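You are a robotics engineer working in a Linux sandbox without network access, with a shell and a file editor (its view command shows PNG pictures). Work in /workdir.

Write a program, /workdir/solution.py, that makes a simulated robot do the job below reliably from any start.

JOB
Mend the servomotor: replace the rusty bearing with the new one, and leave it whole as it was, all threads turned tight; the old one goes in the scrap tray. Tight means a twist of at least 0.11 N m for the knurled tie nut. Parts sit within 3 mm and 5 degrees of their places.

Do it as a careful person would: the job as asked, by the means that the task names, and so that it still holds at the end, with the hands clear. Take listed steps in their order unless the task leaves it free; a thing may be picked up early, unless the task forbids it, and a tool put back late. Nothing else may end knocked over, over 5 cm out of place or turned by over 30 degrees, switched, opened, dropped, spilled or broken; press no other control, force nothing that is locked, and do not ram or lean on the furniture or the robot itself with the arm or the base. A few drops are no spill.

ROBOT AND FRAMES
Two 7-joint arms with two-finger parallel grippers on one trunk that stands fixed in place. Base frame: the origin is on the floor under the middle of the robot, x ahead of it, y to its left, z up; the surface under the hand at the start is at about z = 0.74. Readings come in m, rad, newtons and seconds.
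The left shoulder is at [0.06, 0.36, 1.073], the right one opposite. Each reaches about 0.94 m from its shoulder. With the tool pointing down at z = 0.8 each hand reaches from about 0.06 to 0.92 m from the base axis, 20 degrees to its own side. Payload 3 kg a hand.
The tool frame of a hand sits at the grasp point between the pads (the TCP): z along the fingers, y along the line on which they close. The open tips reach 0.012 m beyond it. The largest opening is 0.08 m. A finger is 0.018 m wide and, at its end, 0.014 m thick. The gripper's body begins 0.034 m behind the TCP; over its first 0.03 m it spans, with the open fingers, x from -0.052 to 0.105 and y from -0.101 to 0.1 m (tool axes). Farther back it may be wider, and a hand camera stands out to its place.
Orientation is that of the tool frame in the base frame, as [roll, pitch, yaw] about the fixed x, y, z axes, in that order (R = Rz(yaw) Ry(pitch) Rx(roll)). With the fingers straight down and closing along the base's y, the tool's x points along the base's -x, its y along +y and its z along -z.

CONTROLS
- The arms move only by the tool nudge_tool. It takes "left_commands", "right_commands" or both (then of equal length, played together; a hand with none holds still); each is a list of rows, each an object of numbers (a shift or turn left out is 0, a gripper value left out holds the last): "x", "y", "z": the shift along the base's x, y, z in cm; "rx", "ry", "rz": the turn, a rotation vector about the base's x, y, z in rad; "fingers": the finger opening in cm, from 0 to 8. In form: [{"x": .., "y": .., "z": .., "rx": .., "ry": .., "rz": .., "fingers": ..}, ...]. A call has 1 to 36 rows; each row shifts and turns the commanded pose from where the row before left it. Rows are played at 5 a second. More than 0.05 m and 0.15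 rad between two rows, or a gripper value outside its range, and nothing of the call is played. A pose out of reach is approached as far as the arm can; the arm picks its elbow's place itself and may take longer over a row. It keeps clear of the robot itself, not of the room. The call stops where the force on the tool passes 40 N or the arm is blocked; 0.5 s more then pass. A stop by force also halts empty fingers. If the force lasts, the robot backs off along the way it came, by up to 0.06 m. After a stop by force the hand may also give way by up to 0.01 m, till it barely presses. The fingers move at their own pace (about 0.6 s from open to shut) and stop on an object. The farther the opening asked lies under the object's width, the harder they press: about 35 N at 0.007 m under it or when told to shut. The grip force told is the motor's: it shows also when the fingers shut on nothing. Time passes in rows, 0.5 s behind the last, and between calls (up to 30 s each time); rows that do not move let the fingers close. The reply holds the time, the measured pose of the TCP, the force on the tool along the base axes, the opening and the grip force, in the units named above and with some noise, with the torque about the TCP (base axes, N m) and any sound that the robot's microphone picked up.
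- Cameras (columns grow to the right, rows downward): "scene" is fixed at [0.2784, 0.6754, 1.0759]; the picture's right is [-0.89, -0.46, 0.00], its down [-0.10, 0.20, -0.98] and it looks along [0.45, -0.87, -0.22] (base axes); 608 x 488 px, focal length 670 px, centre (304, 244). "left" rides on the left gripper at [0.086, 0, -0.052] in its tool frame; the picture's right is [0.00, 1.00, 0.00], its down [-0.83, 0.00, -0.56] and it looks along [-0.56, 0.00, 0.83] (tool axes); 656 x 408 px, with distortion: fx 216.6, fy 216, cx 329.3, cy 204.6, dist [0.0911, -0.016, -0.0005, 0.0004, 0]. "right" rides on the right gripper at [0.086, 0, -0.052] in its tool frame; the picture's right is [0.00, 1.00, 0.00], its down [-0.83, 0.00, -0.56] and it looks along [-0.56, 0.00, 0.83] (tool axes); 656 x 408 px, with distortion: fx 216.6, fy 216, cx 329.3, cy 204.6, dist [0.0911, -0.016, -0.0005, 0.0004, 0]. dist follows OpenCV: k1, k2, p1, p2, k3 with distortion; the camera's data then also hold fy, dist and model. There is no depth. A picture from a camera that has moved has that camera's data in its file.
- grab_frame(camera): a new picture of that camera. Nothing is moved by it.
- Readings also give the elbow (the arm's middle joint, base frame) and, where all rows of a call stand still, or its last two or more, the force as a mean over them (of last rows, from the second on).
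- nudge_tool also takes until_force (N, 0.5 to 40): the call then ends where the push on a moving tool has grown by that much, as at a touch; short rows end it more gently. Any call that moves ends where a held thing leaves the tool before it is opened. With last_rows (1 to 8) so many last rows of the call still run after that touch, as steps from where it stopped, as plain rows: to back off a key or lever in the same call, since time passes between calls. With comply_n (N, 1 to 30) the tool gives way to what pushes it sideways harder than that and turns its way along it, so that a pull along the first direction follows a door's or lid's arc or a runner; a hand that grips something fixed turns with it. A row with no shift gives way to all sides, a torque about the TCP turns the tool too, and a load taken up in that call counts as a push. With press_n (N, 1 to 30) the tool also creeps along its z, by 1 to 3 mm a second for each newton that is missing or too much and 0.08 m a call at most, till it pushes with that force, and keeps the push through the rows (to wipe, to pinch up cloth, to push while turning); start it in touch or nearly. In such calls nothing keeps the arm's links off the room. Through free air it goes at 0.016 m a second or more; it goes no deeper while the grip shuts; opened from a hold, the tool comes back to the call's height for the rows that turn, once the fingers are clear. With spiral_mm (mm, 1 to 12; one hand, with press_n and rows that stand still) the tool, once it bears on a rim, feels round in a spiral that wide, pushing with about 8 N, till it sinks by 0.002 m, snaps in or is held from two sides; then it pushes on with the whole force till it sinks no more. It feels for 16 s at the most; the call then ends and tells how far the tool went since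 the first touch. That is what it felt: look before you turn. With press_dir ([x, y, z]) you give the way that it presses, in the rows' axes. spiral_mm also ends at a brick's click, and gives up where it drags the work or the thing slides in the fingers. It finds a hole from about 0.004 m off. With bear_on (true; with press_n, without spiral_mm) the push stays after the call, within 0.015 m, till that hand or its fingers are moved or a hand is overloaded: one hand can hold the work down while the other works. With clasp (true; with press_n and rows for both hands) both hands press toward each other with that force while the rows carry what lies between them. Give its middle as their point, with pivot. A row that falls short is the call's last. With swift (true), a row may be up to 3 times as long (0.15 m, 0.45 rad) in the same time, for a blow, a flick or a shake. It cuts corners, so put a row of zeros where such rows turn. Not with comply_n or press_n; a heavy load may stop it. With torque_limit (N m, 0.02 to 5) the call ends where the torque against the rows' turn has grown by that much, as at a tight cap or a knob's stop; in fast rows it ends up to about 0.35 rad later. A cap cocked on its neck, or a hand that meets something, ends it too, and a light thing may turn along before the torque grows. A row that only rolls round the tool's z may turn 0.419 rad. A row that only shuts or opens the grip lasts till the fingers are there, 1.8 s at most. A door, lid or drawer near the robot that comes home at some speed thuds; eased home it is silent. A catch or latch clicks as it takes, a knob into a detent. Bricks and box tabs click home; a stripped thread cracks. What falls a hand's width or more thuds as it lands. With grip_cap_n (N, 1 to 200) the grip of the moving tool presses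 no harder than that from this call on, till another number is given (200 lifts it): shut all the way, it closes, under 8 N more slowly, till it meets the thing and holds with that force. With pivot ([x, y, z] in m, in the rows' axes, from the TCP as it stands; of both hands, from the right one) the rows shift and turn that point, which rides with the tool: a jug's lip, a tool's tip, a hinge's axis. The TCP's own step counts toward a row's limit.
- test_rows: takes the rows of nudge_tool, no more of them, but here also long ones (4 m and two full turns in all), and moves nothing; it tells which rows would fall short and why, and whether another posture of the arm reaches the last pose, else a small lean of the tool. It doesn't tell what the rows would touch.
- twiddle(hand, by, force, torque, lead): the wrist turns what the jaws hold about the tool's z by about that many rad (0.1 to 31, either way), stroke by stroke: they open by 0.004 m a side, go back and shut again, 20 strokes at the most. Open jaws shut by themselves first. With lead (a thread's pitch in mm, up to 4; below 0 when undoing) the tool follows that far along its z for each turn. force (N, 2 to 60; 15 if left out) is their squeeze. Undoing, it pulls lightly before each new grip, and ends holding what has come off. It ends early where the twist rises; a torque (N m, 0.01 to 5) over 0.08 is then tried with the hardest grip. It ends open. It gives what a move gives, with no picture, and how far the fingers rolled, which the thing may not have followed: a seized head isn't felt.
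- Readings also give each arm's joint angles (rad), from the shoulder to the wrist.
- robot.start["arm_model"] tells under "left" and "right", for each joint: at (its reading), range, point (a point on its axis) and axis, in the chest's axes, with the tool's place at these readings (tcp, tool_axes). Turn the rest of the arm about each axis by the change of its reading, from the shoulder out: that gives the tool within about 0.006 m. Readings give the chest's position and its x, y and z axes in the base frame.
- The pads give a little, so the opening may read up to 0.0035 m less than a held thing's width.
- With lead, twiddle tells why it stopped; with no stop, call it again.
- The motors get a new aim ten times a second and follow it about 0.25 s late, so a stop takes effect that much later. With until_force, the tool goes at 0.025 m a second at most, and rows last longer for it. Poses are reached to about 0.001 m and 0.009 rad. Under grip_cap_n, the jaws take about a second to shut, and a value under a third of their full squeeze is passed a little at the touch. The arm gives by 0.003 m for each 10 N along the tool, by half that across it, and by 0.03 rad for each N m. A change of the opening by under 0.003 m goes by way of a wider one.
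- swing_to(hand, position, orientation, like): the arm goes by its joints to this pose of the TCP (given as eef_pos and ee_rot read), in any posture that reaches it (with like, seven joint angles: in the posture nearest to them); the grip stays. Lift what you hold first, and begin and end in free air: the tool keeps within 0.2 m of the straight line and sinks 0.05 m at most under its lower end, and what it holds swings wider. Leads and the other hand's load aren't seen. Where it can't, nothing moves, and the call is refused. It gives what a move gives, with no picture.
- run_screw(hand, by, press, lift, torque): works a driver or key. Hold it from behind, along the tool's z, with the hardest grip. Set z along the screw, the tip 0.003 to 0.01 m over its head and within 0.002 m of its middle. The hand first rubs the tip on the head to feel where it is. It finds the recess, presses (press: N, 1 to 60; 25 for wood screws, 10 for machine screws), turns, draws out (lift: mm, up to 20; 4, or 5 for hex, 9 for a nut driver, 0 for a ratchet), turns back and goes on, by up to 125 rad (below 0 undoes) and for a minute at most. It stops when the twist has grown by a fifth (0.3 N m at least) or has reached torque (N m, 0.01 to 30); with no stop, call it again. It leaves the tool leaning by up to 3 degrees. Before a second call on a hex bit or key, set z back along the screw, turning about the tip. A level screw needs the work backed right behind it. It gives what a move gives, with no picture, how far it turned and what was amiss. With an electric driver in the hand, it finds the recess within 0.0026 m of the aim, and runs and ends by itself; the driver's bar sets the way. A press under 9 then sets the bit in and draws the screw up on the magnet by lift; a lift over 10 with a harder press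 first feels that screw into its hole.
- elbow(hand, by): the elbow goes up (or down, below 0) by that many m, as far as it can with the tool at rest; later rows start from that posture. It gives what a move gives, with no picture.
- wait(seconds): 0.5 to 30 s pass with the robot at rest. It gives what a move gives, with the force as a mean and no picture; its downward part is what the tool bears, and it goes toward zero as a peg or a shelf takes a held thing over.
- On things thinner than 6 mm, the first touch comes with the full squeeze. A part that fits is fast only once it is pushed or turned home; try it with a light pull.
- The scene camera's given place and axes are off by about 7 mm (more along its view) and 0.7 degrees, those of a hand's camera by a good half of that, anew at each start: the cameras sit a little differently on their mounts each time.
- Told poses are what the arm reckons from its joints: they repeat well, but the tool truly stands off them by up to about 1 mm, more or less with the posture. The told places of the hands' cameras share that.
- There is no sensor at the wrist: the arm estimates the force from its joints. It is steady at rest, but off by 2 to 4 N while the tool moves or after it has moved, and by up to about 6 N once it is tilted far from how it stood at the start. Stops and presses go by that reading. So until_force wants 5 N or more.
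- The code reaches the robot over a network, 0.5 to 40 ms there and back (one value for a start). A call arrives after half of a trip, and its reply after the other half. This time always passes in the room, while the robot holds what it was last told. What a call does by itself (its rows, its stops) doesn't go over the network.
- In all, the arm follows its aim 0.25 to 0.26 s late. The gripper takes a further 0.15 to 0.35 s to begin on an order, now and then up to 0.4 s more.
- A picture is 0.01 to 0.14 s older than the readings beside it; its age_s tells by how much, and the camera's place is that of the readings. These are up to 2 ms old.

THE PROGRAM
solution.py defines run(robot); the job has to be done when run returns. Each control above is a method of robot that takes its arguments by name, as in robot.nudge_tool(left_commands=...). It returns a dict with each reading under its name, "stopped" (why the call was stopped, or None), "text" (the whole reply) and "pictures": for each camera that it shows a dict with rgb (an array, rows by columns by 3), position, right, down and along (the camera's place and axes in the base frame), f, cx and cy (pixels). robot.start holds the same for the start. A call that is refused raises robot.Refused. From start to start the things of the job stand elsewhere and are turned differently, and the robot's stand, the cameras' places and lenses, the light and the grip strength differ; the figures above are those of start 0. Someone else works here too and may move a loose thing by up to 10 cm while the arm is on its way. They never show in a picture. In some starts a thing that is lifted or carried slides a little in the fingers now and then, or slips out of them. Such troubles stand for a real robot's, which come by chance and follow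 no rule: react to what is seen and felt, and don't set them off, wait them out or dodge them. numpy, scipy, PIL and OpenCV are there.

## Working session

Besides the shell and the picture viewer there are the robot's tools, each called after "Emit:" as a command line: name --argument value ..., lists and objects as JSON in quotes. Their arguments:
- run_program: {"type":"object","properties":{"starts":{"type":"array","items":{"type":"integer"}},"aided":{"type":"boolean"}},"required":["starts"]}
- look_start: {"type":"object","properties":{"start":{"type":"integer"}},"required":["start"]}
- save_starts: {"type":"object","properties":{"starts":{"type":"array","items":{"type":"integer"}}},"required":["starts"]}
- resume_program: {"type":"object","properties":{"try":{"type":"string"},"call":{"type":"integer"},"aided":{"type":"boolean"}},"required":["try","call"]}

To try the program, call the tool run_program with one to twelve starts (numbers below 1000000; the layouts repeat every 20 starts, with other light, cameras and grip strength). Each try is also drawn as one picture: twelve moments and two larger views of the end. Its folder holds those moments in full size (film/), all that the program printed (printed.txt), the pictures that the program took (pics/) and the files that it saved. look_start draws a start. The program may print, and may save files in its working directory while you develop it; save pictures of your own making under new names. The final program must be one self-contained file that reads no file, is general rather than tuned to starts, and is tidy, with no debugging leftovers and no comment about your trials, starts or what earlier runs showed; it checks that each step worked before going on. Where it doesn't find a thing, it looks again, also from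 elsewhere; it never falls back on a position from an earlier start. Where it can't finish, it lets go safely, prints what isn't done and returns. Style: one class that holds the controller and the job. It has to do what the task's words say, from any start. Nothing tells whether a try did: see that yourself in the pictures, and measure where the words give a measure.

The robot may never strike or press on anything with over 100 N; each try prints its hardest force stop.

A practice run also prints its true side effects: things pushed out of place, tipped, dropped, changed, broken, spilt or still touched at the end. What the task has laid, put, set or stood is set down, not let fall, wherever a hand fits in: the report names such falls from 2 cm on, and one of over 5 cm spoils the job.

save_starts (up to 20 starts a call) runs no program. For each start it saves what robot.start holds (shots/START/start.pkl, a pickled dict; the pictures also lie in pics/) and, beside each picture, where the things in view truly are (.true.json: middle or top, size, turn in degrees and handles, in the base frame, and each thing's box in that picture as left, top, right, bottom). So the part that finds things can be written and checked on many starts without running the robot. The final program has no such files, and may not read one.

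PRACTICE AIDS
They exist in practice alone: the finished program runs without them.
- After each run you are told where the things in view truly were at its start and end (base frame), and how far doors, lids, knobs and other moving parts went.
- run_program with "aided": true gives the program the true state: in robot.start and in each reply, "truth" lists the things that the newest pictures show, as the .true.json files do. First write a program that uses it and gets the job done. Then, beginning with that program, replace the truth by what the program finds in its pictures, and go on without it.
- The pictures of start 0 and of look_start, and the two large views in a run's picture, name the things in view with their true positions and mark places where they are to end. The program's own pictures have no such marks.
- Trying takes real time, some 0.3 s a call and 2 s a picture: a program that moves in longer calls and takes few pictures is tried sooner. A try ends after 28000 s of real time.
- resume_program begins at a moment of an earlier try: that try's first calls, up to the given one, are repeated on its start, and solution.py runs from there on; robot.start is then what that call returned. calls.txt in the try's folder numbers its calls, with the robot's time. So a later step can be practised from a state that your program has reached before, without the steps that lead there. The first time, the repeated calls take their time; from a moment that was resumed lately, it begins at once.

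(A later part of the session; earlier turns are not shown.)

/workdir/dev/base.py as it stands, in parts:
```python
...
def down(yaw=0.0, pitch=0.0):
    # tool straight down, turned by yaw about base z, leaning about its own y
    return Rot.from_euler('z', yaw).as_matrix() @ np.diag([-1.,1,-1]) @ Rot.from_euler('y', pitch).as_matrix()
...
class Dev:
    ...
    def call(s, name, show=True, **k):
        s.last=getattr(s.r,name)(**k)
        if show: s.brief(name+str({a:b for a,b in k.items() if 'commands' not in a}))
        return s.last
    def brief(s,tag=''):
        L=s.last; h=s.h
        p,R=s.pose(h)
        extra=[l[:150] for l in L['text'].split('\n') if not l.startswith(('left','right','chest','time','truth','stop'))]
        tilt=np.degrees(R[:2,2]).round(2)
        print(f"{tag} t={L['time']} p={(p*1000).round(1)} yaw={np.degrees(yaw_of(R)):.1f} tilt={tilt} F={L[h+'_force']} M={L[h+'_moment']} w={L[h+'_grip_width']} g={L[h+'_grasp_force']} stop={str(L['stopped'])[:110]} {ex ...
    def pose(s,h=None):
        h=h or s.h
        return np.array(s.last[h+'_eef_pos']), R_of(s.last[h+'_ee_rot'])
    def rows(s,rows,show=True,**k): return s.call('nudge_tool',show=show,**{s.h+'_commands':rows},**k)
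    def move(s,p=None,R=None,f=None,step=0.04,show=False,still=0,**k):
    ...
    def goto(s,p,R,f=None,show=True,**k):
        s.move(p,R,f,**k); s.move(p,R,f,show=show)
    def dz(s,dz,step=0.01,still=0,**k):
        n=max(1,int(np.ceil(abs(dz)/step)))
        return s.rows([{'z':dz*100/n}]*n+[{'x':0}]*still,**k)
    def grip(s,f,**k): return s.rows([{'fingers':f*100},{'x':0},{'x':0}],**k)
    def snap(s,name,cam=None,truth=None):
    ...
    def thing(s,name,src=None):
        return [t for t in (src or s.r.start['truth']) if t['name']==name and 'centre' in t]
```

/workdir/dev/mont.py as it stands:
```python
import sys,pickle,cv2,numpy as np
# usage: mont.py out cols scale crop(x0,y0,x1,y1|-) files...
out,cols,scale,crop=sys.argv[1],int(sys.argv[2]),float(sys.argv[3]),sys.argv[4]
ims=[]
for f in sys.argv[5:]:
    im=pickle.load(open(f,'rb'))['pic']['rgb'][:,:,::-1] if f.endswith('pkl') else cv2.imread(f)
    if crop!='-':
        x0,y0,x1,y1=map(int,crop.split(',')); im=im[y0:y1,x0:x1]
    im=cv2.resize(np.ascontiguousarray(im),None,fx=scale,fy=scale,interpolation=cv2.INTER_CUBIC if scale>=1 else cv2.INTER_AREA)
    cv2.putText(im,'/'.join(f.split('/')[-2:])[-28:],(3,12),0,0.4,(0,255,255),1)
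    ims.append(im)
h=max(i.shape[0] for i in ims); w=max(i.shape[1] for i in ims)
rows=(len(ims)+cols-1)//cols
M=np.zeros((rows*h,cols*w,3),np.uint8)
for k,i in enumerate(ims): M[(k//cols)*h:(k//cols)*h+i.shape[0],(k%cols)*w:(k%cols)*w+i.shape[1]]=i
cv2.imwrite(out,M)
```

Emit:
resume_program --try "008_start3" --call 200 --aided true

```text
start 3: the program ran to its end; ended at 457 s after 24 calls; force stops 1, the hardest at 40 N; side effects: mr bearing is still touched; picture: runs/009_start3/film.png
truly, at the start (base frame, m): motor service stand middle [0.528, -0.06, 0.785], turned -71.0 degrees; new bearing middle [0.548, 0.21, 0.758], turned -100.0 degrees; motor front cap middle [0.528, -0.06, 0.813], turned -71.0 degrees; knurled tie nut middle [0.543, -0.03, 0.831], turned -71.0 degrees; knurled tie nut middle [0.514, -0.09, 0.831], turned -71.0 degrees; belt pulley middle [0.528, -0.06, 0.837], turned -71.0 degrees; scrap tray top [0.596, -0.253, 0.744], turned -127.0 degrees; motor parts board middle [0.62, 0.268, 0.75], turned -100.0 degrees; scrap tray middle [0.596, -0.253, 0.752], turned -127.0 degrees; servomotor leaflet middle [0.884, 0.036, 0.873], turned -87.0 degrees
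truly, at the end (base frame, m): motor service stand middle [0.528, -0.06, 0.785], turned -71.0 degrees; motor rotor middle [0.528, -0.061, 0.801], turned -71.0 degrees; new bearing middle [0.529, -0.061, 0.81], turned 144.0 degrees; preload spacer middle [0.561, 0.28, 0.758], turned 44.0 degrees; motor front cap middle [0.679, 0.217, 0.76], turned -10.0 degrees; knurled tie nut middle [0.632, 0.338, 0.758], turned 18.0 degrees; knurled tie nut middle [0.619, 0.269, 0.758], turned -101.0 degrees; belt pulley middle [0.603, 0.2, 0.758], turned 45.0 degrees; rusty bearing middle [0.592, -0.245, 0.747], turned -2.0 degrees; scrap tray top [0.596, -0.253, 0.744], turned -127.0 degrees; scrap tray middle [0.596, -0.253, 0.752], turned -127.0 degrees; motor parts board middle [0.62, 0.268, 0.75], turned -100.0 degrees; servomotor leaflet middle [0.884, 0.036, 0.873], turned -87.0 degrees
] M=[0.13, -0.15, -0.03] w=0.0205 g=40.3 stop=None []
nudge_tool{} t=427.4 p=[ 592.8 -246.2  880. ] yaw=-48.0 tilt=[0.02 0.02] F=[1.3, 0.0, 0.9] M=[-0.01, 0.13, -0.01] w=0.0205 g=39.6 stop=None []
nudge_tool{} t=428.3 p=[ 592.6 -246.2  847.2] yaw=-47.6 tilt=[-0.03 -0.02] F=[0.9, -1.1, 1.4] M=[-0.01, 0.09, 0.06] w=0.0205 g=40.1 stop=None []
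nudge_tool{'until_force': 6} t=431.0 p=[ 591.5 -245.1  817.1] yaw=-47.6 tilt=[-0.03 -0.02] F=[0.8, 0.2, 1.1] M=[-0.09, -0.03, 0.05] w=0.0205 g=40.2 stop=None []
nudge_tool{} t=432.6 p=[ 591.5 -245.1  817.1] yaw=-47.6 tilt=[-0.03 -0.02] F=[0.6, -0.1, 0.9] M=[-0.05, -0.07, 0.02] w=0.0356 g=0.0 stop=None []
     T t0 rusty bearing [0.592, -0.245, 0.747] [0.022, 0.022, 0.007] -2.0 0 [0.744, 0.751]
nudge_tool{} t=434.0 p=[ 591.  -244.4  924.6] yaw=-47.6 tilt=[-0.03 -0.02] F=[0.8, 0.4, 2.3] M=[-0.15, 0.03, 0.06] w=0.0356 g=0.1 stop=None []
nudge_tool{} t=440.6 p=[548.8 209.9 791. ] yaw=-0.2 tilt=[-0.06  0.21] F=[0.4, 0.0, 1.1] M=[-0.02, -0.14, 0.02] w=0.0356 g=0.1 stop=None []
nudge_tool{} t=442.5 p=[547.5 209.8 764.5] yaw=0.4 tilt=[ 0.12 -0.32] F=[0.7, -0.9, 0.3] M=[0.11, -0.01, -0.01] w=0.0356 g=0.1 stop=None []
nudge_tool{} t=444.0 p=[547.9 209.3 764.7] yaw=0.4 tilt=[ 0.12 -0.32] F=[0.2, -1.1, 0.6] M=[0.13, -0.04, -0.1] w=0.0208 g=40.0 stop=None []
nudge_tool{} t=444.9 p=[548.3 209.4 785. ] yaw=0.4 tilt=[ 0.12 -0.32] F=[1.2, -0.5, 0.5] M=[0.16, 0.03, -0.09] w=0.0208 g=39.9 stop=None []
     T n0 new bearing [0.549, 0.21, 0.779] [0.022, 0.022, 0.007] -100.0 0 [0.775, 0.782]
nudge_tool{} t=446.0 p=[547.7 209.8 884.9] yaw=0.3 tilt=[ 0.12 -0.32] F=[0.9, 0.5, 0.1] M=[-0.03, 0.01, 0.05] w=0.0208 g=40.5 stop=None []
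nudge_tool{} t=450.9 p=[528.5 -60.  856. ] yaw=-116.1 tilt=[0.08 0.09] F=[-0.6, -0.7, -0.1] M=[0.08, -0.15, 0.03] w=0.0207 g=40.0 stop=None []
     T n1 new bearing [0.528, -0.06, 0.847] [0.022, 0.022, 0.007] 144.0 1 [0.843, 0.851]
nudge_tool{'until_force': 6} t=454.5 p=[528.7 -60.5 818.2] yaw=-116.1 tilt=[0.08 0.09] F=[0.4, -0.5, 2.3] M=[0.01, 0.02, 0.03] w=0.0207 g=39.9 stop=stopped in row 15 (left hand): the force on the tool changed by as much as was asked; the commanded pose now l []
     T n2 new bearing [0.528, -0.061, 0.81] [0.022, 0.022, 0.007] 144.0 1 [0.806, 0.813]
nudge_tool{'press_n': 12} t=456.6 p=[529.  -60.8 818.2] yaw=-116.1 tilt=[ 0.08 -0.04] F=[-1.7, 1.8, 11.1] M=[-0.09, 0.12, -0.03] w=0.0207 g=40.0 stop=None []
     T n3 new bearing [0.529, -0.061, 0.81] [0.022, 0.022, 0.007] 144.0 1 [0.806, 0.813]
```

```bash
cd /workdir/runs/009_start3; cut -c1-190 printed.txt | head -8; tail -1 calls.txt;  python3 ../../dev/mont.py /tmp/b.png 4 2.2 240,200,420,380 t0.pkl n0.pkl n1.pkl n3.pkl;  python3 ../../dev/mont.py /tmp/a.png 2 5 170,260,260,350 ../007_start3/i0.pkl ../002_start3/m1.pkl; python3 -c "
import cv2,numpy as np
a=cv2.imread('/tmp/a.png');b=cv2.imread('/tmp/b.png');M=np.zeros((a.shape[0]+b.shape[0],b.shape[1],3),np.uint8);M[:b.shape[0]]=b;M[b.shape[0]:,:a.shape[1]]=np.clip(a*2.5,0,255);cv2.imwrite('/tmp/b.png',M)"
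```

```text
nudge_tool{} t=425.1 p=[528.3 -60.8 881.7] yaw=-116.3 tilt=[-0.07 -0.09] F=[0.0, -1.2, 0.7] M=[0.13, -0.15, -0.03] w=0.0205 g=40.3 stop=None []
nudge_tool{} t=427.4 p=[ 592.8 -246.2  880. ] yaw=-48.0 tilt=[0.02 0.02] F=[1.3, 0.0, 0.9] M=[-0.01, 0.13, -0.01] w=0.0205 g=39.6 stop=None []
nudge_tool{} t=428.3 p=[ 592.6 -246.2  847.2] yaw=-47.6 tilt=[-0.03 -0.02] F=[0.9, -1.1, 1.4] M=[-0.01, 0.09, 0.06] w=0.0205 g=40.1 stop=None []
nudge_tool{'until_force': 6} t=431.0 p=[ 591.5 -245.1  817.1] yaw=-47.6 tilt=[-0.03 -0.02] F=[0.8, 0.2, 1.1] M=[-0.09, -0.03, 0.05] w=0.0205 g=40.2 stop=None []
nudge_tool{} t=432.6 p=[ 591.5 -245.1  817.1] yaw=-47.6 tilt=[-0.03 -0.02] F=[0.6, -0.1, 0.9] M=[-0.05, -0.07, 0.02] w=0.0356 g=0.0 stop=None []
     T t0 rusty bearing [0.592, -0.245, 0.747] [0.022, 0.022, 0.007] -2.0 0 [0.744, 0.751]
nudge_tool{} t=434.0 p=[ 591.  -244.4  924.6] yaw=-47.6 tilt=[-0.03 -0.02] F=[0.8, 0.4, 2.3] M=[-0.15, 0.03, 0.06] w=0.0356 g=0.1 stop=None []
nudge_tool{} t=440.6 p=[548.8 209.9 791. ] yaw=-0.2 tilt=[-0.06  0.21] F=[0.4, 0.0, 1.1] M=[-0.02, -0.14, 0.02] w=0.0356 g=0.1 stop=None []
224 456.6 s grab_frame
```

View /tmp/b.png

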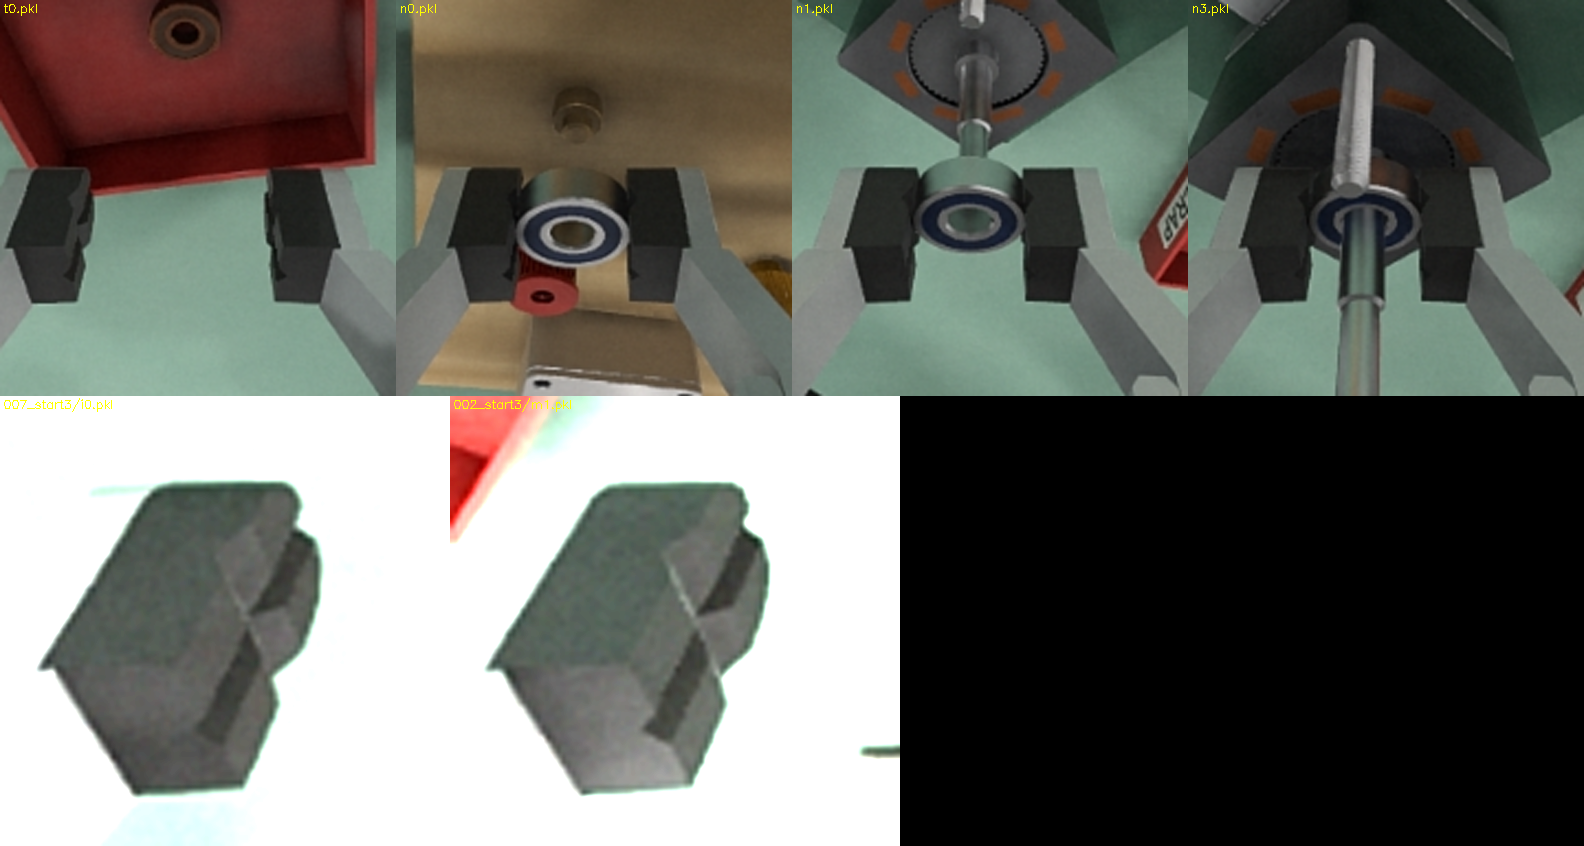

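```bash
cd /workdir; cat > dev/e9.py <<'EOF'
def run(robot):
    d=Dev(robot,'left')
    m=np.array([0.5283,-0.0603,0]); b=np.array([0.62,0.268,0]); sy=np.radians(-71); by=np.radians(-100)
    def onb(u,v,z): return b+[u*np.cos(by)-v*np.sin(by),u*np.sin(by)+v*np.cos(by),z]
    diag=sy+np.radians(135)-np.pi
    Z=np.array([0,0,1.])
    d.grip(0.035)
    d.dz(0.06,step=0.03)
    d.move(onb(0,-0.0608,0.88),down(0))
    d.goto(onb(0,-0.0608,0.785),down(0),show=False)
    d.goto(onb(0,-0.0608,0.766),down(0),step=0.01)
    d.grip(0)
    d.dz(0.12,step=0.04)
    d.move(m+Z*0.88,down(diag))
    d.goto(m+Z*0.858+[0.0015,0,0],down(diag))
    d.snap('s1',truth=['spacer'])
    d.dz(-0.04,step=0.003,until_force=6)
    d.snap('s2',truth=['spacer'])
    d.rows([{'x':0}]*3,press_n=10,spiral_mm=3)
    d.snap('s3',truth=['spacer'])
    d.grip(0.035)
    d.dz(0.06,step=0.03)
    d.snap('s4',truth=['spacer'])
    c=np.array([0.6777,0.2168,0])
    d.move(c+Z*0.88,down(by+np.pi/2),f=0.08)
    d.goto(c+Z*0.79,down(by+np.pi/2),show=False)
    d.goto(c+Z*0.767,down(by+np.pi/2),step=0.01)
    d.grip(0)
    d.dz(0.12,step=0.04)
    d.move(m+Z*0.885,down(sy))
    d.goto(m+Z*0.865,down(sy))
    d.snap('c1',truth=['cap'])
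    d.dz(-0.05,step=0.003,until_force=6)
    d.snap('c2',truth=['cap'])
EOF
cat dev/base.py dev/e9.py > solution.py
```

```text
(no output)
```

Emit:
resume_program --try "009_start3" --call 224 --aided true

```text
start 3: the program ran to its end; ended at 502 s after 33 calls; force stops 0; side effects: mr front is still touched; picture: runs/010_start3/film.png
truly, at the start (base frame, m): motor service stand middle [0.528, -0.06, 0.785], turned -71.0 degrees; new bearing middle [0.548, 0.21, 0.758], turned -100.0 degrees; motor front cap middle [0.528, -0.06, 0.813], turned -71.0 degrees; knurled tie nut middle [0.543, -0.03, 0.831], turned -71.0 degrees; knurled tie nut middle [0.514, -0.09, 0.831], turned -71.0 degrees; belt pulley middle [0.528, -0.06, 0.837], turned -71.0 degrees; scrap tray top [0.596, -0.253, 0.744], turned -127.0 degrees; motor parts board middle [0.62, 0.268, 0.75], turned -100.0 degrees; scrap tray middle [0.596, -0.253, 0.752], turned -127.0 degrees; servomotor leaflet middle [0.884, 0.036, 0.873], turned -87.0 degrees
truly, at the end (base frame, m): motor service stand middle [0.528, -0.06, 0.785], turned -71.0 degrees; motor rotor middle [0.528, -0.06, 0.801], turned -70.0 degrees; new bearing middle [0.548, 0.21, 0.758], turned -100.0 degrees; motor front cap middle [0.529, -0.06, 0.813], turned -71.0 degrees; knurled tie nut middle [0.632, 0.338, 0.758], turned 17.0 degrees; knurled tie nut middle [0.619, 0.269, 0.758], turned -101.0 degrees; belt pulley middle [0.603, 0.201, 0.758], turned 45.0 degrees; rusty bearing middle [0.592, -0.245, 0.747], turned -2.0 degrees; scrap tray top [0.596, -0.253, 0.744], turned -127.0 degrees; scrap tray middle [0.596, -0.253, 0.752], turned -127.0 degrees; motor parts board middle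 [0.62, 0.269, 0.75], turned -100.0 degrees; servomotor leaflet middle [0.884, 0.036, 0.873], turned -87.0 degrees
.11  0.32] F=[1.3, -0.7, -0.1] M=[0.06, 0.01, 0.04] w=0.0146 g=40.5 stop=None []
nudge_tool{} t=471.6 p=[529.5 -60.5 858.2] yaw=-116.1 tilt=[-0.29  0.14] F=[0.9, -0.8, 0.1] M=[-0.02, 0.17, 0.01] w=0.0146 g=39.7 stop=None []
     T s1 preload spacer [0.529, -0.06, 0.849] [0.016, 0.016, 0.006] -69.0 6 [0.845, 0.853]
nudge_tool{'until_force': 6} t=475.2 p=[529.4 -60.7 818.7] yaw=-116.1 tilt=[-0.29  0.14] F=[-0.7, -0.3, 1.3] M=[0.1, -0.04, 0.05] w=0.0146 g=40.0 stop=stopped in row 14 (left hand): the force on the tool changed by as much as was asked; the commanded pose now l []
     T s2 preload spacer [0.529, -0.06, 0.81] [0.016, 0.016, 0.006] -69.0 6 [0.805, 0.814]
nudge_tool{'press_n': 10, 'spiral_mm': 3} t=481.8 p=[527.6 -61.2 818.8] yaw=-115.7 tilt=[ 0.54 -0.01] F=[1.4, 0.0, 0.9] M=[0.09, 0.01, -0.04] w=0.0147 g=39.7 stop=stopped in row 3 (left hand): it sank and bears again, or is held from two sides; the commanded pose is now th ['the left tool went since the first touch: [-0.002, -0.0003, 0.0]']
     T s3 preload spacer [0.528, -0.061, 0.81] [0.016, 0.016, 0.006] -68.0 5 [0.806, 0.813]
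nudge_tool{} t=483.3 p=[527.6 -61.2 818.8] yaw=-115.7 tilt=[ 0.54 -0.01] F=[-0.2, -1.2, 1.0] M=[0.18, -0.04, -0.05] w=0.0347 g=0.0 stop=None []
nudge_tool{} t=484.2 p=[526.4 -61.1 879.1] yaw=-115.7 tilt=[ 0.54 -0.01] F=[0.6, 0.5, 1.5] M=[-0.11, -0.07, 0.11] w=0.0347 g=0.0 stop=None []
     T s4 preload spacer [0.528, -0.06, 0.809] [0.016, 0.016, 0.006] -67.0 0 [0.806, 0.812]
nudge_tool{} t=491.5 p=[678.  217.2 767.3] yaw=-10.2 tilt=[-0.13 -0.07] F=[0.7, 0.2, 0.0] M=[0.04, -0.01, 0.05] w=0.0798 g=0.1 stop=None []
nudge_tool{} t=493.0 p=[677.9 217.2 767.1] yaw=-10.3 tilt=[-0.15 -0.18] F=[0.3, 0.4, 0.7] M=[0.03, -0.03, 0.07] w=0.0577 g=39.5 stop=None []
nudge_tool{} t=494.1 p=[677.2 217.3 886.9] yaw=-10.2 tilt=[-0.19 -0.06] F=[-0.2, -0.3, -2.0] M=[-0.07, -0.17, 0.05] w=0.0577 g=39.6 stop=None []
nudge_tool{} t=497.6 p=[528.  -59.5 864.7] yaw=-71.3 tilt=[0.19 0.07] F=[0.6, -0.4, -1.2] M=[-0.04, -0.04, -0.03] w=0.0577 g=39.8 stop=None []
     T c1 motor front cap [0.529, -0.06, 0.857] [0.058, 0.058, 0.022] -71.0 0 [0.846, 0.868]
nudge_tool{'until_force': 6} t=501.7 p=[528.3 -59.7 820.2] yaw=-71.3 tilt=[0.05 0.14] F=[0.9, -1.1, 1.7] M=[0.03, 0.12, 0.0] w=0.0577 g=40.1 stop=stopped in row 17 (left hand): the force on the tool changed by as much as was asked; the commanded pose now l []
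     T c2 motor front cap [0.529, -0.06, 0.813] [0.058, 0.058, 0.022] -71.0 0 [0.802, 0.824]
```

```bash
cd /workdir/runs/010_start3; cut -c1-390 printed.txt | head -14; tail -1 calls.txt
```

```text
nudge_tool{} t=455.8 p=[529.2 -60.6 856.1] yaw=-116.1 tilt=[ 0.01 -0.19] F=[0.5, 0.3, 1.6] M=[0.0, -0.06, 0.07] w=0.035 g=0.1 stop=None []
nudge_tool{} t=456.8 p=[528.9 -59.9 909.9] yaw=-116.1 tilt=[-0.31 -0.17] F=[0.0, 0.3, -0.1] M=[-0.09, -0.07, -0.03] w=0.035 g=0.1 stop=None []
nudge_tool{} t=463.7 p=[560.1 279.4 766.7] yaw=0.0 tilt=[-0.    0.21] F=[0.8, 0.0, 1.5] M=[-0.02, -0.02, 0.01] w=0.035 g=0.1 stop=None []
nudge_tool{} t=465.2 p=[560.3 279.1 767.3] yaw=0.0 tilt=[-0.    0.32] F=[-0.5, 0.6, 3.2] M=[-0.02, -0.06, 0.01] w=0.0146 g=39.9 stop=None []
nudge_tool{} t=466.5 p=[559.7 279.2 886.1] yaw=0.0 tilt=[-0.11  0.32] F=[1.3, -0.7, -0.1] M=[0.06, 0.01, 0.04] w=0.0146 g=40.5 stop=None []
nudge_tool{} t=471.6 p=[529.5 -60.5 858.2] yaw=-116.1 tilt=[-0.29  0.14] F=[0.9, -0.8, 0.1] M=[-0.02, 0.17, 0.01] w=0.0146 g=39.7 stop=None []
     T s1 preload spacer [0.529, -0.06, 0.849] [0.016, 0.016, 0.006] -69.0 6 [0.845, 0.853]
nudge_tool{'until_force': 6} t=475.2 p=[529.4 -60.7 818.7] yaw=-116.1 tilt=[-0.29  0.14] F=[-0.7, -0.3, 1.3] M=[0.1, -0.04, 0.05] w=0.0146 g=40.0 stop=stopped in row 14 (left hand): the force on the tool changed by as much as was asked; the commanded pose now l []
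     T s2 preload spacer [0.529, -0.06, 0.81] [0.016, 0.016, 0.006] -69.0 6 [0.805, 0.814]
nudge_tool{'press_n': 10, 'spiral_mm': 3} t=481.8 p=[527.6 -61.2 818.8] yaw=-115.7 tilt=[ 0.54 -0.01] F=[1.4, 0.0, 0.9] M=[0.09, 0.01, -0.04] w=0.0147 g=39.7 stop=stopped in row 3 (left hand): it sank and bears again, or is held from two sides; the commanded pose is now th ['the left tool went since the first touch: [-0.002, -0.0003, 0.0]']
     T s3 preload spacer [0.528, -0.061, 0.81] [0.016, 0.016, 0.006] -68.0 5 [0.806, 0.813]
nudge_tool{} t=483.3 p=[527.6 -61.2 818.8] yaw=-115.7 tilt=[ 0.54 -0.01] F=[-0.2, -1.2, 1.0] M=[0.18, -0.04, -0.05] w=0.0347 g=0.0 stop=None []
nudge_tool{} t=484.2 p=[526.4 -61.1 879.1] yaw=-115.7 tilt=[ 0.54 -0.01] F=[0.6, 0.5, 1.5] M=[-0.11, -0.07, 0.11] w=0.0347 g=0.0 stop=None []
     T s4 preload spacer [0.528, -0.06, 0.809] [0.016, 0.016, 0.006] -67.0 0 [0.806, 0.812]
257 501.7 s grab_frame
```

```bash
cd /workdir; cat > dev/e10.py <<'EOF'
def run(robot):
    d=Dev(robot,'left')
    m=np.array([0.5283,-0.0603,0]); b=np.array([0.62,0.268,0]); sy=np.radians(-71); by=np.radians(-100)
    def onb(u,v,z): return b+[u*np.cos(by)-v*np.sin(by),u*np.sin(by)+v*np.cos(by),z]
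    diag=sy+np.radians(135)-np.pi
    Z=np.array([0,0,1.])
    d.brief('start')
    d.grip(0.08)
    d.dz(0.07,step=0.035)
    d.move(onb(0,0,0.88),down(0),f=0.03)
    d.goto(onb(0,0,0.79),down(0),show=False)
    d.goto(onb(0,0,0.767),down(0),step=0.01)
    d.grip(0)
    d.dz(0.12,step=0.04)
    n=m-0.0332*np.array([np.cos(diag),np.sin(diag),0])
    d.move(n+Z*0.885,down(0.9))
    d.goto(n+Z*0.855,down(0.9))
    d.snap('n1',truth=['nut'])
    d.dz(-0.02,step=0.002,until_force=6)
    d.snap('n2',truth=['nut'])
    def turn(a,lead=0,**k):
        n=int(np.ceil(abs(a)/0.41))
        return d.rows([{'rz':a/n,'z':lead*a/n/2/np.pi*100}]*n,**k)
    turn(-4.9,press_n=4,grip_cap_n=12)
    d.snap('n3',truth=['nut'])
    for i in range(9):
        d.rows([{'fingers':2.4}],show=False)
        turn(4.9,show=False)
        d.rows([{'fingers':0}],show=False)
        r=turn(-4.9,0.0008,torque_limit=0.1)
        d.snap(f'n4{i}',truth=['nut'])
        if r['stopped']:
            d.call('wait',seconds=2)
EOF
cat dev/base.py dev/e10.py > solution.py
```

```text
(no output)
```

Emit:
resume_program --try "010_start3" --call 257 --aided true

```text
start 3: the program ran to its end; ended at 608 s after 67 calls; force stops 0; side effects: mr nut1 is still touched; picture: runs/011_start3/film.png
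truly, at the start (base frame, m): motor service stand middle [0.528, -0.06, 0.785], turned -71.0 degrees; new bearing middle [0.548, 0.21, 0.758], turned -100.0 degrees; motor front cap middle [0.528, -0.06, 0.813], turned -71.0 degrees; knurled tie nut middle [0.543, -0.03, 0.831], turned -71.0 degrees; knurled tie nut middle [0.514, -0.09, 0.831], turned -71.0 degrees; belt pulley middle [0.528, -0.06, 0.837], turned -71.0 degrees; scrap tray top [0.596, -0.253, 0.744], turned -127.0 degrees; motor parts board middle [0.62, 0.268, 0.75], turned -100.0 degrees; scrap tray middle [0.596, -0.253, 0.752], turned -127.0 degrees; servomotor leaflet middle [0.884, 0.036, 0.873], turned -87.0 degrees
truly, at the end (base frame, m): motor service stand middle [0.528, -0.06, 0.785], turned -71.0 degrees; motor rotor middle [0.528, -0.06, 0.801], turned -70.0 degrees; new bearing middle [0.548, 0.21, 0.758], turned -100.0 degrees; motor front cap middle [0.529, -0.06, 0.813], turned -71.0 degrees; knurled tie nut middle [0.632, 0.338, 0.758], turned 17.0 degrees; knurled tie nut middle [0.543, -0.03, 0.832], turned 167.0 degrees; belt pulley middle [0.603, 0.201, 0.758], turned 45.0 degrees; rusty bearing middle [0.592, -0.245, 0.747], turned -2.0 degrees; scrap tray top [0.596, -0.253, 0.744], turned -127.0 degrees; scrap tray middle [0.596, -0.253, 0.752], turned -127.0 degrees; motor parts board middle [0.62, 0.269, 0.75], turned -100.0 degrees; servomotor leaflet middle [0.884, 0.036, 0.873], turned -87.0 degrees
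op=None []
nudge_tool{'torque_limit': 0.1} t=572.0 p=[542.4 -30.7 839.6] yaw=52.7 tilt=[ 0.17 -0.21] F=[1.0, -1.1, 2.0] M=[0.16, -0.02, -0.02] w=0.0163 g=11.4 stop=stopped in row 5 (left hand): the torque grew by the amount asked; the commanded pose is now the measured one []
     T n44 knurled tie nut [0.632, 0.338, 0.758] [0.017, 0.017, 0.019] 17.0 0 [0.749, 0.768]
     T n44 knurled tie nut [0.543, -0.03, 0.833] [0.017, 0.017, 0.019] 141.0 0 [0.824, 0.843]
wait{'seconds': 2} t=574.5 p=[542.4 -30.7 839.6] yaw=52.6 tilt=[ 0.22 -0.24] F=[0.5, -1.1, 2.0] M=[0.11, -0.03, 0.0] w=0.0163 g=10.8 stop=None []
nudge_tool{'torque_limit': 0.1} t=579.9 p=[542.3 -30.5 839.2] yaw=69.6 tilt=[-0.05 -0.41] F=[-0.5, -1.3, 1.0] M=[0.09, 0.03, 0.03] w=0.0165 g=11.4 stop=stopped in row 3 (left hand): the torque grew by the amount asked; the commanded pose is now the measured one []
     T n45 knurled tie nut [0.632, 0.338, 0.758] [0.017, 0.017, 0.019] 17.0 0 [0.749, 0.768]
     T n45 knurled tie nut [0.543, -0.03, 0.833] [0.017, 0.017, 0.019] 89.0 0 [0.824, 0.843]
wait{'seconds': 2} t=582.5 p=[542.3 -30.5 839.2] yaw=69.6 tilt=[-0.05 -0.41] F=[0.0, -0.7, 0.1] M=[0.07, 0.0, 0.06] w=0.0165 g=11.1 stop=None []
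nudge_tool{'torque_limit': 0.1} t=589.4 p=[542.1 -31.  838.9] yaw=-160.4 tilt=[0.31 0.33] F=[-1.4, -5.4, 4.0] M=[0.17, -0.03, 0.05] w=0.0163 g=12.0 stop=None []
     T n46 knurled tie nut [0.632, 0.338, 0.758] [0.017, 0.017, 0.019] 17.0 0 [0.749, 0.768]
     T n46 knurled tie nut [0.543, -0.03, 0.833] [0.017, 0.017, 0.019] 167.0 0 [0.823, 0.842]
nudge_tool{'torque_limit': 0.1} t=598.3 p=[542.6 -30.7 837.4] yaw=-160.1 tilt=[0.5  0.14] F=[2.7, -4.2, 2.4] M=[0.11, 0.08, -0.01] w=0.0163 g=9.6 stop=None []
     T n47 knurled tie nut [0.632, 0.338, 0.758] [0.017, 0.017, 0.019] 17.0 0 [0.749, 0.768]
     T n47 knurled tie nut [0.543, -0.03, 0.832] [0.017, 0.017, 0.019] -105.0 0 [0.823, 0.842]
nudge_tool{'torque_limit': 0.1} t=605.9 p=[542.8 -30.5 836.9] yaw=33.1 tilt=[-0.24 -0.68] F=[0.8, 0.7, 0.6] M=[-0.03, -0.06, 0.11] w=0.0163 g=11.1 stop=stopped in row 6 (left hand): the torque grew by the amount asked; the commanded pose is now the measured one []
     T n48 knurled tie nut [0.632, 0.338, 0.758] [0.017, 0.017, 0.019] 17.0 0 [0.749, 0.768]
     T n48 knurled tie nut [0.543, -0.03, 0.832] [0.017, 0.017, 0.019] 167.0 0 [0.822, 0.841]
wait{'seconds': 2} t=608.4 p=[542.8 -30.5 836.9] yaw=33.1 tilt=[-0.24 -0.68] F=[0.1, -0.9, 1.1] M=[0.15, -0.04, 0.12] w=0.0163 g=10.8 stop=None []
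```

```bash
cd /workdir/runs/011_start3; grep -v "0.632, 0.338" printed.txt | cut -c1-290 ; tail -1 calls.txt
```

```text
start t=501.7 p=[528.1 -59.7 820.2] yaw=-71.3 tilt=[0.05 0.14] F=[0.9, -1.4, 1.7] M=[0.06, 0.14, 0.01] w=0.0577 g=39.6 stop=None ['taken']
nudge_tool{} t=503.2 p=[528.1 -59.7 820.2] yaw=-71.4 tilt=[0.07 0.08] F=[0.4, -0.8, 1.5] M=[-0.01, 0.02, 0.0] w=0.0797 g=0.1 stop=None []
nudge_tool{} t=504.1 p=[528.  -59.6 890. ] yaw=-71.3 tilt=[0.09 0.03] F=[0.4, -0.7, 1.9] M=[0.05, -0.04, 0.06] w=0.0797 g=0.1 stop=None []
nudge_tool{} t=511.7 p=[619.9 267.6 767.1] yaw=-0.1 tilt=[-0.4   0.21] F=[0.6, -0.9, 1.0] M=[0.01, -0.02, -0.05] w=0.0296 g=0.1 stop=None []
nudge_tool{} t=513.2 p=[620.  267.7 767. ] yaw=-0.1 tilt=[-0.4   0.21] F=[0.3, -1.5, 1.9] M=[0.08, -0.05, -0.08] w=0.0159 g=40.3 stop=None []
nudge_tool{} t=514.3 p=[620.8 267.9 887.2] yaw=-0.1 tilt=[-0.52  0.32] F=[-0.5, -0.3, -1.1] M=[0.05, -0.01, 0.03] w=0.0159 g=40.2 stop=None []
nudge_tool{} t=517.9 p=[542.8 -30.1 854.8] yaw=51.4 tilt=[-0.04 -0.19] F=[-0.2, -0.1, -0.3] M=[0.02, -0.2, 0.14] w=0.0159 g=40.3 stop=None []
     T n1 knurled tie nut [0.543, -0.03, 0.847] [0.017, 0.017, 0.019] -50.0 0 [0.837, 0.856]
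nudge_tool{'until_force': 6} t=519.8 p=[543.  -30.5 844.6] yaw=51.5 tilt=[-0.04 -0.19] F=[-0.4, -0.1, 3.2] M=[-0.01, -0.24, 0.06] w=0.0159 g=40.2 stop=stopped in row 7 (left hand): the force on the tool changed by as much as was asked; the commanded pose now li []
     T n2 knurled tie nut [0.543, -0.03, 0.836] [0.017, 0.017, 0.019] -50.0 0 [0.827, 0.846]
nudge_tool{'press_n': 4, 'grip_cap_n': 12} t=523.7 p=[542.8 -30.3 844. ] yaw=130.7 tilt=[ 0.18 -0.07] F=[-0.5, 0.4, 3.3] M=[0.01, 0.01, 0.01] w=0.0163 g=13.4 stop=None []
     T n3 knurled tie nut [0.543, -0.03, 0.836] [0.017, 0.017, 0.019] 30.0 0 [0.826, 0.845]
nudge_tool{'torque_limit': 0.1} t=530.8 p=[543.5 -31.4 842.9] yaw=-22.2 tilt=[-0.03 -0.08] F=[0.5, 0.0, 0.8] M=[-0.01, 0.07, -0.02] w=0.0165 g=11.7 stop=stopped in row 4 (left hand): the torque grew by the amount asked; the commanded pose is now the measured one []
     T n40 knurled tie nut [0.543, -0.03, 0.835] [0.017, 0.017, 0.019] -43.0 0 [0.826, 0.845]
wait{'seconds': 2} t=533.3 p=[543.5 -31.4 842.9] yaw=-22.2 tilt=[-0.14 -0.04] F=[0.1, -0.9, 0.7] M=[0.01, 0.07, -0.03] w=0.0165 g=11.2 stop=None []
nudge_tool{'torque_limit': 0.1} t=541.8 p=[542.4 -31.  842.3] yaw=-160.6 tilt=[-0.21  0.26] F=[-5.1, 1.4, 3.1] M=[0.09, 0.04, 0.1] w=0.0164 g=9.2 stop=None []
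     T n41 knurled tie nut [0.543, -0.03, 0.835] [0.017, 0.017, 0.019] 32.0 0 [0.825, 0.844]
nudge_tool{'torque_limit': 0.1} t=551.9 p=[541.9 -31.  841.1] yaw=-160.6 tilt=[0.04 0.23] F=[-6.1, 1.1, 4.1] M=[0.15, 0.05, 0.03] w=0.0163 g=11.1 stop=None []
     T n42 knurled tie nut [0.543, -0.03, 0.834] [0.017, 0.017, 0.019] 120.0 0 [0.825, 0.844]
nudge_tool{'torque_limit': 0.1} t=562.6 p=[541.5 -31.2 840. ] yaw=-160.6 tilt=[-0.18  0.16] F=[0.6, -0.9, 2.0] M=[0.11, 0.04, 0.11] w=0.0163 g=10.7 stop=stopped in row 12 (left hand): the torque grew by the amount asked; the commanded pose is now the measured one []
     T n43 knurled tie nut [0.543, -0.03, 0.834] [0.017, 0.017, 0.019] -152.0 0 [0.824, 0.843]
wait{'seconds': 2} t=565.1 p=[541.5 -31.2 840. ] yaw=-160.5 tilt=[-0.14  0.05] F=[0.7, -0.5, 2.0] M=[0.08, 0.01, 0.11] w=0.0163 g=10.1 stop=None []
nudge_tool{'torque_limit': 0.1} t=572.0 p=[542.4 -30.7 839.6] yaw=52.7 tilt=[ 0.17 -0.21] F=[1.0, -1.1, 2.0] M=[0.16, -0.02, -0.02] w=0.0163 g=11.4 stop=stopped in row 5 (left hand): the torque grew by the amount asked; the commanded pose is now the measured one []
     T n44 knurled tie nut [0.543, -0.03, 0.833] [0.017, 0.017, 0.019] 141.0 0 [0.824, 0.843]
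wait{'seconds': 2} t=574.5 p=[542.4 -30.7 839.6] yaw=52.6 tilt=[ 0.22 -0.24] F=[0.5, -1.1, 2.0] M=[0.11, -0.03, 0.0] w=0.0163 g=10.8 stop=None []
nudge_tool{'torque_limit': 0.1} t=579.9 p=[542.3 -30.5 839.2] yaw=69.6 tilt=[-0.05 -0.41] F=[-0.5, -1.3, 1.0] M=[0.09, 0.03, 0.03] w=0.0165 g=11.4 stop=stopped in row 3 (left hand): the torque grew by the amount asked; the commanded pose is now the measured one []
     T n45 knurled tie nut [0.543, -0.03, 0.833] [0.017, 0.017, 0.019] 89.0 0 [0.824, 0.843]
wait{'seconds': 2} t=582.5 p=[542.3 -30.5 839.2] yaw=69.6 tilt=[-0.05 -0.41] F=[0.0, -0.7, 0.1] M=[0.07, 0.0, 0.06] w=0.0165 g=11.1 stop=None []
nudge_tool{'torque_limit': 0.1} t=589.4 p=[542.1 -31.  838.9] yaw=-160.4 tilt=[0.31 0.33] F=[-1.4, -5.4, 4.0] M=[0.17, -0.03, 0.05] w=0.0163 g=12.0 stop=None []
     T n46 knurled tie nut [0.543, -0.03, 0.833] [0.017, 0.017, 0.019] 167.0 0 [0.823, 0.842]
nudge_tool{'torque_limit': 0.1} t=598.3 p=[542.6 -30.7 837.4] yaw=-160.1 tilt=[0.5  0.14] F=[2.7, -4.2, 2.4] M=[0.11, 0.08, -0.01] w=0.0163 g=9.6 stop=None []
     T n47 knurled tie nut [0.543, -0.03, 0.832] [0.017, 0.017, 0.019] -105.0 0 [0.823, 0.842]
nudge_tool{'torque_limit': 0.1} t=605.9 p=[542.8 -30.5 836.9] yaw=33.1 tilt=[-0.24 -0.68] F=[0.8, 0.7, 0.6] M=[-0.03, -0.06, 0.11] w=0.0163 g=11.1 stop=stopped in row 6 (left hand): the torque grew by the amount asked; the commanded pose is now the measured one []
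     T n48 knurled tie nut [0.543, -0.03, 0.832] [0.017, 0.017, 0.019] 167.0 0 [0.822, 0.841]
wait{'seconds': 2} t=608.4 p=[542.8 -30.5 836.9] yaw=33.1 tilt=[-0.24 -0.68] F=[0.1, -0.9, 1.1] M=[0.15, -0.04, 0.12] w=0.0163 g=10.8 stop=None []
324 608.4 s wait
```

```bash
cd /workdir; cat > dev/e11.py <<'EOF'
def run(robot):
    d=Dev(robot,'left')
    d.brief('start')
    def turn(a,lead=0,**k):
        n=int(np.ceil(abs(a)/0.41))
        return d.rows([{'rz':a/n,'z':lead*a/n/2/np.pi*100}]*n,**k)
    def nut():
        d.snap('x'); t=[t for t in d.thing('knurled tie nut',d.truth) if t['centre'][2]>0.8][0]; s=d.thing('motor service stand',d.truth)[0]
        print('      NUT',t['centre'],t['yaw'],t['foot_top_z'],'stand',s['centre'],s['yaw'])
    ms=[robot.wait(seconds=0.5)['left_moment'][2] for i in range(8)]; print('0.5 s waits',ms)
    ms=[robot.wait(seconds=2)['left_moment'][2] for i in range(4)]; print('2 s waits',ms)
    d.rows([{'fingers':2.4}],show=False)
    d.dz(0.003)
    d.call('twiddle',hand='left',by=6.0,force=10,torque=0.15,lead=0.8); nut()
    d.call('twiddle',hand='left',by=2.0,force=10,torque=0.15,lead=0.8); nut()
    p,R=d.pose()
    d.move(p,down(0.0))
    d.rows([{'fingers':0}],grip_cap_n=200); d.call('wait',seconds=2)
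    for i in range(14):
        turn(-0.05 if i<8 else -0.15,show=False); d.call('wait',seconds=1.5); nut()
EOF
cat dev/base.py dev/e11.py > solution.py
```

```text
(no output)
```

Emit:
resume_program --try "011_start3" --call 324 --aided true

```text
start 3: the program ran to its end; ended at 702 s after 63 calls; force stops 0; side effects: mr nut1 is still touched; picture: runs/012_start3/film.png
truly, at the start (base frame, m): motor service stand middle [0.528, -0.06, 0.785], turned -71.0 degrees; new bearing middle [0.548, 0.21, 0.758], turned -100.0 degrees; motor front cap middle [0.528, -0.06, 0.813], turned -71.0 degrees; knurled tie nut middle [0.543, -0.03, 0.831], turned -71.0 degrees; knurled tie nut middle [0.514, -0.09, 0.831], turned -71.0 degrees; belt pulley middle [0.528, -0.06, 0.837], turned -71.0 degrees; scrap tray top [0.596, -0.253, 0.744], turned -127.0 degrees; motor parts board middle [0.62, 0.268, 0.75], turned -100.0 degrees; scrap tray middle [0.596, -0.253, 0.752], turned -127.0 degrees; servomotor leaflet middle [0.884, 0.036, 0.873], turned -87.0 degrees
truly, at the end (base frame, m): motor service stand middle [0.528, -0.06, 0.785], turned -71.0 degrees; motor rotor middle [0.528, -0.06, 0.801], turned -69.0 degrees; motor front cap middle [0.528, -0.06, 0.813], turned -71.0 degrees; knurled tie nut middle [0.632, 0.338, 0.758], turned 17.0 degrees; knurled tie nut middle [0.542, -0.03, 0.831], turned -56.0 degrees; belt pulley middle [0.603, 0.201, 0.758], turned 45.0 degrees; rusty bearing middle [0.592, -0.245, 0.747], turned -2.0 degrees; scrap tray top [0.596, -0.253, 0.744], turned -127.0 degrees; scrap tray middle [0.596, -0.253, 0.752], turned -127.0 degrees; motor parts board middle [0.62, 0.269, 0.75], turned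 -100.0 degrees; servomotor leaflet middle [0.884, 0.036, 0.873], turned -87.0 degrees
.7, -3.0, 0.5] M=[0.15, 0.02, 0.13] w=0.0159 g=40.3 stop=None []
      NUT [0.542, -0.03, 0.831] -57.0 [0.822, 0.841] stand [0.528, -0.06, 0.785] -71.0
wait{'seconds': 1.5} t=677.0 p=[542.9 -30.9 840. ] yaw=71.1 tilt=[-0.56 -0.11] F=[3.3, -2.5, 0.2] M=[0.07, 0.1, 0.09] w=0.0159 g=40.6 stop=None []
      NUT [0.542, -0.03, 0.831] -57.0 [0.822, 0.841] stand [0.528, -0.06, 0.785] -71.0
wait{'seconds': 1.5} t=679.7 p=[542.9 -30.9 840. ] yaw=71.1 tilt=[-0.56 -0.11] F=[3.3, -2.1, 1.4] M=[0.01, 0.11, 0.1] w=0.0159 g=40.3 stop=None []
      NUT [0.542, -0.03, 0.831] -57.0 [0.822, 0.841] stand [0.528, -0.06, 0.785] -71.0
wait{'seconds': 1.5} t=682.4 p=[542.9 -30.9 840. ] yaw=71.1 tilt=[-0.56 -0.11] F=[3.7, -1.9, 1.9] M=[0.01, 0.16, 0.1] w=0.0159 g=40.0 stop=None []
      NUT [0.542, -0.03, 0.831] -57.0 [0.822, 0.841] stand [0.528, -0.06, 0.785] -71.0
wait{'seconds': 1.5} t=685.1 p=[542.9 -30.9 840. ] yaw=71.1 tilt=[-0.56 -0.11] F=[3.5, -1.0, 1.5] M=[-0.09, 0.14, 0.12] w=0.0159 g=39.8 stop=None []
      NUT [0.542, -0.03, 0.831] -56.0 [0.822, 0.841] stand [0.528, -0.06, 0.785] -71.0
wait{'seconds': 1.5} t=687.9 p=[542.8 -30.9 840. ] yaw=71.1 tilt=[-0.56 -0.11] F=[2.6, -1.4, 1.4] M=[-0.01, -0.07, 0.12] w=0.0159 g=39.8 stop=None []
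      NUT [0.542, -0.03, 0.831] -56.0 [0.822, 0.841] stand [0.528, -0.06, 0.785] -71.0
wait{'seconds': 1.5} t=690.6 p=[542.8 -30.9 840. ] yaw=71.1 tilt=[-0.54 -0.06] F=[3.7, -1.6, 1.3] M=[-0.01, 0.11, 0.16] w=0.0159 g=40.0 stop=None []
      NUT [0.542, -0.03, 0.831] -56.0 [0.822, 0.841] stand [0.528, -0.06, 0.785] -71.0
wait{'seconds': 1.5} t=693.4 p=[542.8 -30.9 840. ] yaw=71.1 tilt=[-0.54 -0.06] F=[3.4, -2.8, 1.7] M=[0.14, 0.12, 0.13] w=0.0159 g=40.0 stop=None []
      NUT [0.542, -0.03, 0.831] -56.0 [0.822, 0.841] stand [0.528, -0.06, 0.785] -71.0
wait{'seconds': 1.5} t=696.1 p=[542.8 -30.9 840. ] yaw=71.1 tilt=[-0.54 -0.06] F=[2.7, -1.4, 0.9] M=[0.0, 0.04, 0.11] w=0.0159 g=39.6 stop=None []
      NUT [0.542, -0.03, 0.831] -56.0 [0.822, 0.841] stand [0.528, -0.06, 0.785] -71.0
wait{'seconds': 1.5} t=698.8 p=[542.8 -30.9 840. ] yaw=71.1 tilt=[-0.49 -0.08] F=[2.9, -1.1, 1.7] M=[0.03, 0.0, 0.11] w=0.0159 g=39.8 stop=None []
      NUT [0.542, -0.03, 0.831] -56.0 [0.822, 0.841] stand [0.528, -0.06, 0.785] -71.0
wait{'seconds': 1.5} t=701.6 p=[542.8 -30.9 840. ] yaw=71.1 tilt=[-0.49 -0.08] F=[2.8, -1.2, 1.8] M=[0.03, 0.0, 0.12] w=0.0159 g=40.7 stop=None []
      NUT [0.542, -0.03, 0.831] -56.0 [0.822, 0.841] stand [0.528, -0.06, 0.785] -71.0
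```

```bash
cd /workdir/runs/012_start3; cut -c1-330 printed.txt | head -14; tail -1 calls.txt
```

```text
start t=608.4 p=[542.9 -30.4 837. ] yaw=33.1 tilt=[-0.32 -0.66] F=[0.1, -0.9, 1.1] M=[0.15, -0.04, 0.12] w=0.0163 g=10.3 stop=None []
0.5 s waits [0.13, 0.13, 0.13, 0.13, 0.12, 0.11, 0.12, 0.12]
2 s waits [0.12, 0.11, 0.12, 0.1]
nudge_tool{} t=628.3 p=[542.9 -30.3 840.4] yaw=33.1 tilt=[-0.35 -0.61] F=[-0.6, -0.3, -0.2] M=[0.03, -0.1, 0.03] w=0.0243 g=0.0 stop=None []
twiddle{'hand': 'left', 'by': 6.0, 'force': 10, 'torque': 0.15, 'lead': 0.8} t=647.9 p=[542.5 -30.8 839.7] yaw=-130.9 tilt=[-0.44 -0.37] F=[0.7, -0.1, 0.5] M=[-0.06, -0.08, 0.02] w=0.0265 g=0.1 stop=None ['fingers rolled: 6.004', 'strokes: 3']
      NUT [0.543, -0.03, 0.831] -57.0 [0.822, 0.841] stand [0.528, -0.06, 0.785] -71.0
twiddle{'hand': 'left', 'by': 2.0, 'force': 10, 'torque': 0.15, 'lead': 0.8} t=657.5 p=[542.5 -30.5 839.8] yaw=114.3 tilt=[-0.46 -0.46] F=[0.6, 0.0, 1.5] M=[0.06, -0.03, 0.03] w=0.0274 g=0.0 stop=None ['fingers rolled: 2.007', 'strokes: 2']
      NUT [0.543, -0.03, 0.831] -58.0 [0.822, 0.841] stand [0.528, -0.06, 0.785] -71.0
nudge_tool{'grip_cap_n': 200} t=660.8 p=[542.9 -31.  840. ] yaw=71.2 tilt=[-0.43 -0.1 ] F=[3.7, -2.0, 0.6] M=[0.0, 0.14, 0.19] w=0.0157 g=39.8 stop=None []
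wait{'seconds': 2} t=663.3 p=[542.9 -31.  840. ] yaw=71.1 tilt=[-0.54 -0.06] F=[3.5, -2.1, -1.1] M=[-0.01, 0.14, 0.13] w=0.0159 g=40.0 stop=None []
wait{'seconds': 1.5} t=666.0 p=[542.9 -31.  840. ] yaw=71.1 tilt=[-0.56 -0.11] F=[3.1, -2.9, -0.1] M=[0.13, 0.14, 0.12] w=0.0159 g=39.8 stop=None []
      NUT [0.543, -0.03, 0.831] -57.0 [0.822, 0.841] stand [0.528, -0.06, 0.785] -71.0
wait{'seconds': 1.5} t=668.7 p=[542.9 -31.  840. ] yaw=71.1 tilt=[-0.56 -0.11] F=[2.3, -2.6, -0.2] M=[0.07, -0.02, 0.12] w=0.0159 g=40.0 stop=None []
      NUT [0.543, -0.03, 0.831] -57.0 [0.822, 0.841] stand [0.528, -0.06, 0.785] -71.0
387 701.6 s grab_frame
```

```bash
cd /workdir; cat > dev/e12.py <<'EOF'
def run(robot):
    d=Dev(robot,'left')
    def turn(a,lead=0,**k):
        n=int(np.ceil(abs(a)/0.41))
        return d.rows([{'rz':a/n,'z':lead*a/n/2/np.pi*100}]*n,**k)
    def nut():
        d.snap('x'); t=[t for t in d.thing('knurled tie nut',d.truth) if t['centre'][2]>0.8][0]; s=d.thing('motor service stand',d.truth)[0]
        print('      NUT',t['yaw'],t['foot_top_z'],'stand',s['centre'],s['yaw'])
    d.rows([{'fingers':2.4}],show=False)
    turn(2.5);turn(2.0)
    d.goto([0.5428,-0.0303,0.841],down(-0.3))
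    turn(-0.2); d.call('wait',seconds=0.5)
    turn(-0.05); d.call('wait',seconds=0.5)
    d.rows([{'fingers':0}],grip_cap_n=200); d.call('wait',seconds=0.5); nut()
    for i in range(14):
        turn(-0.04 if i<8 else -0.12,show=False); d.call('wait',seconds=0.5)
        if i%2: nut()
EOF
cat dev/base.py dev/e12.py > solution.py
```

```text
(no output)
```

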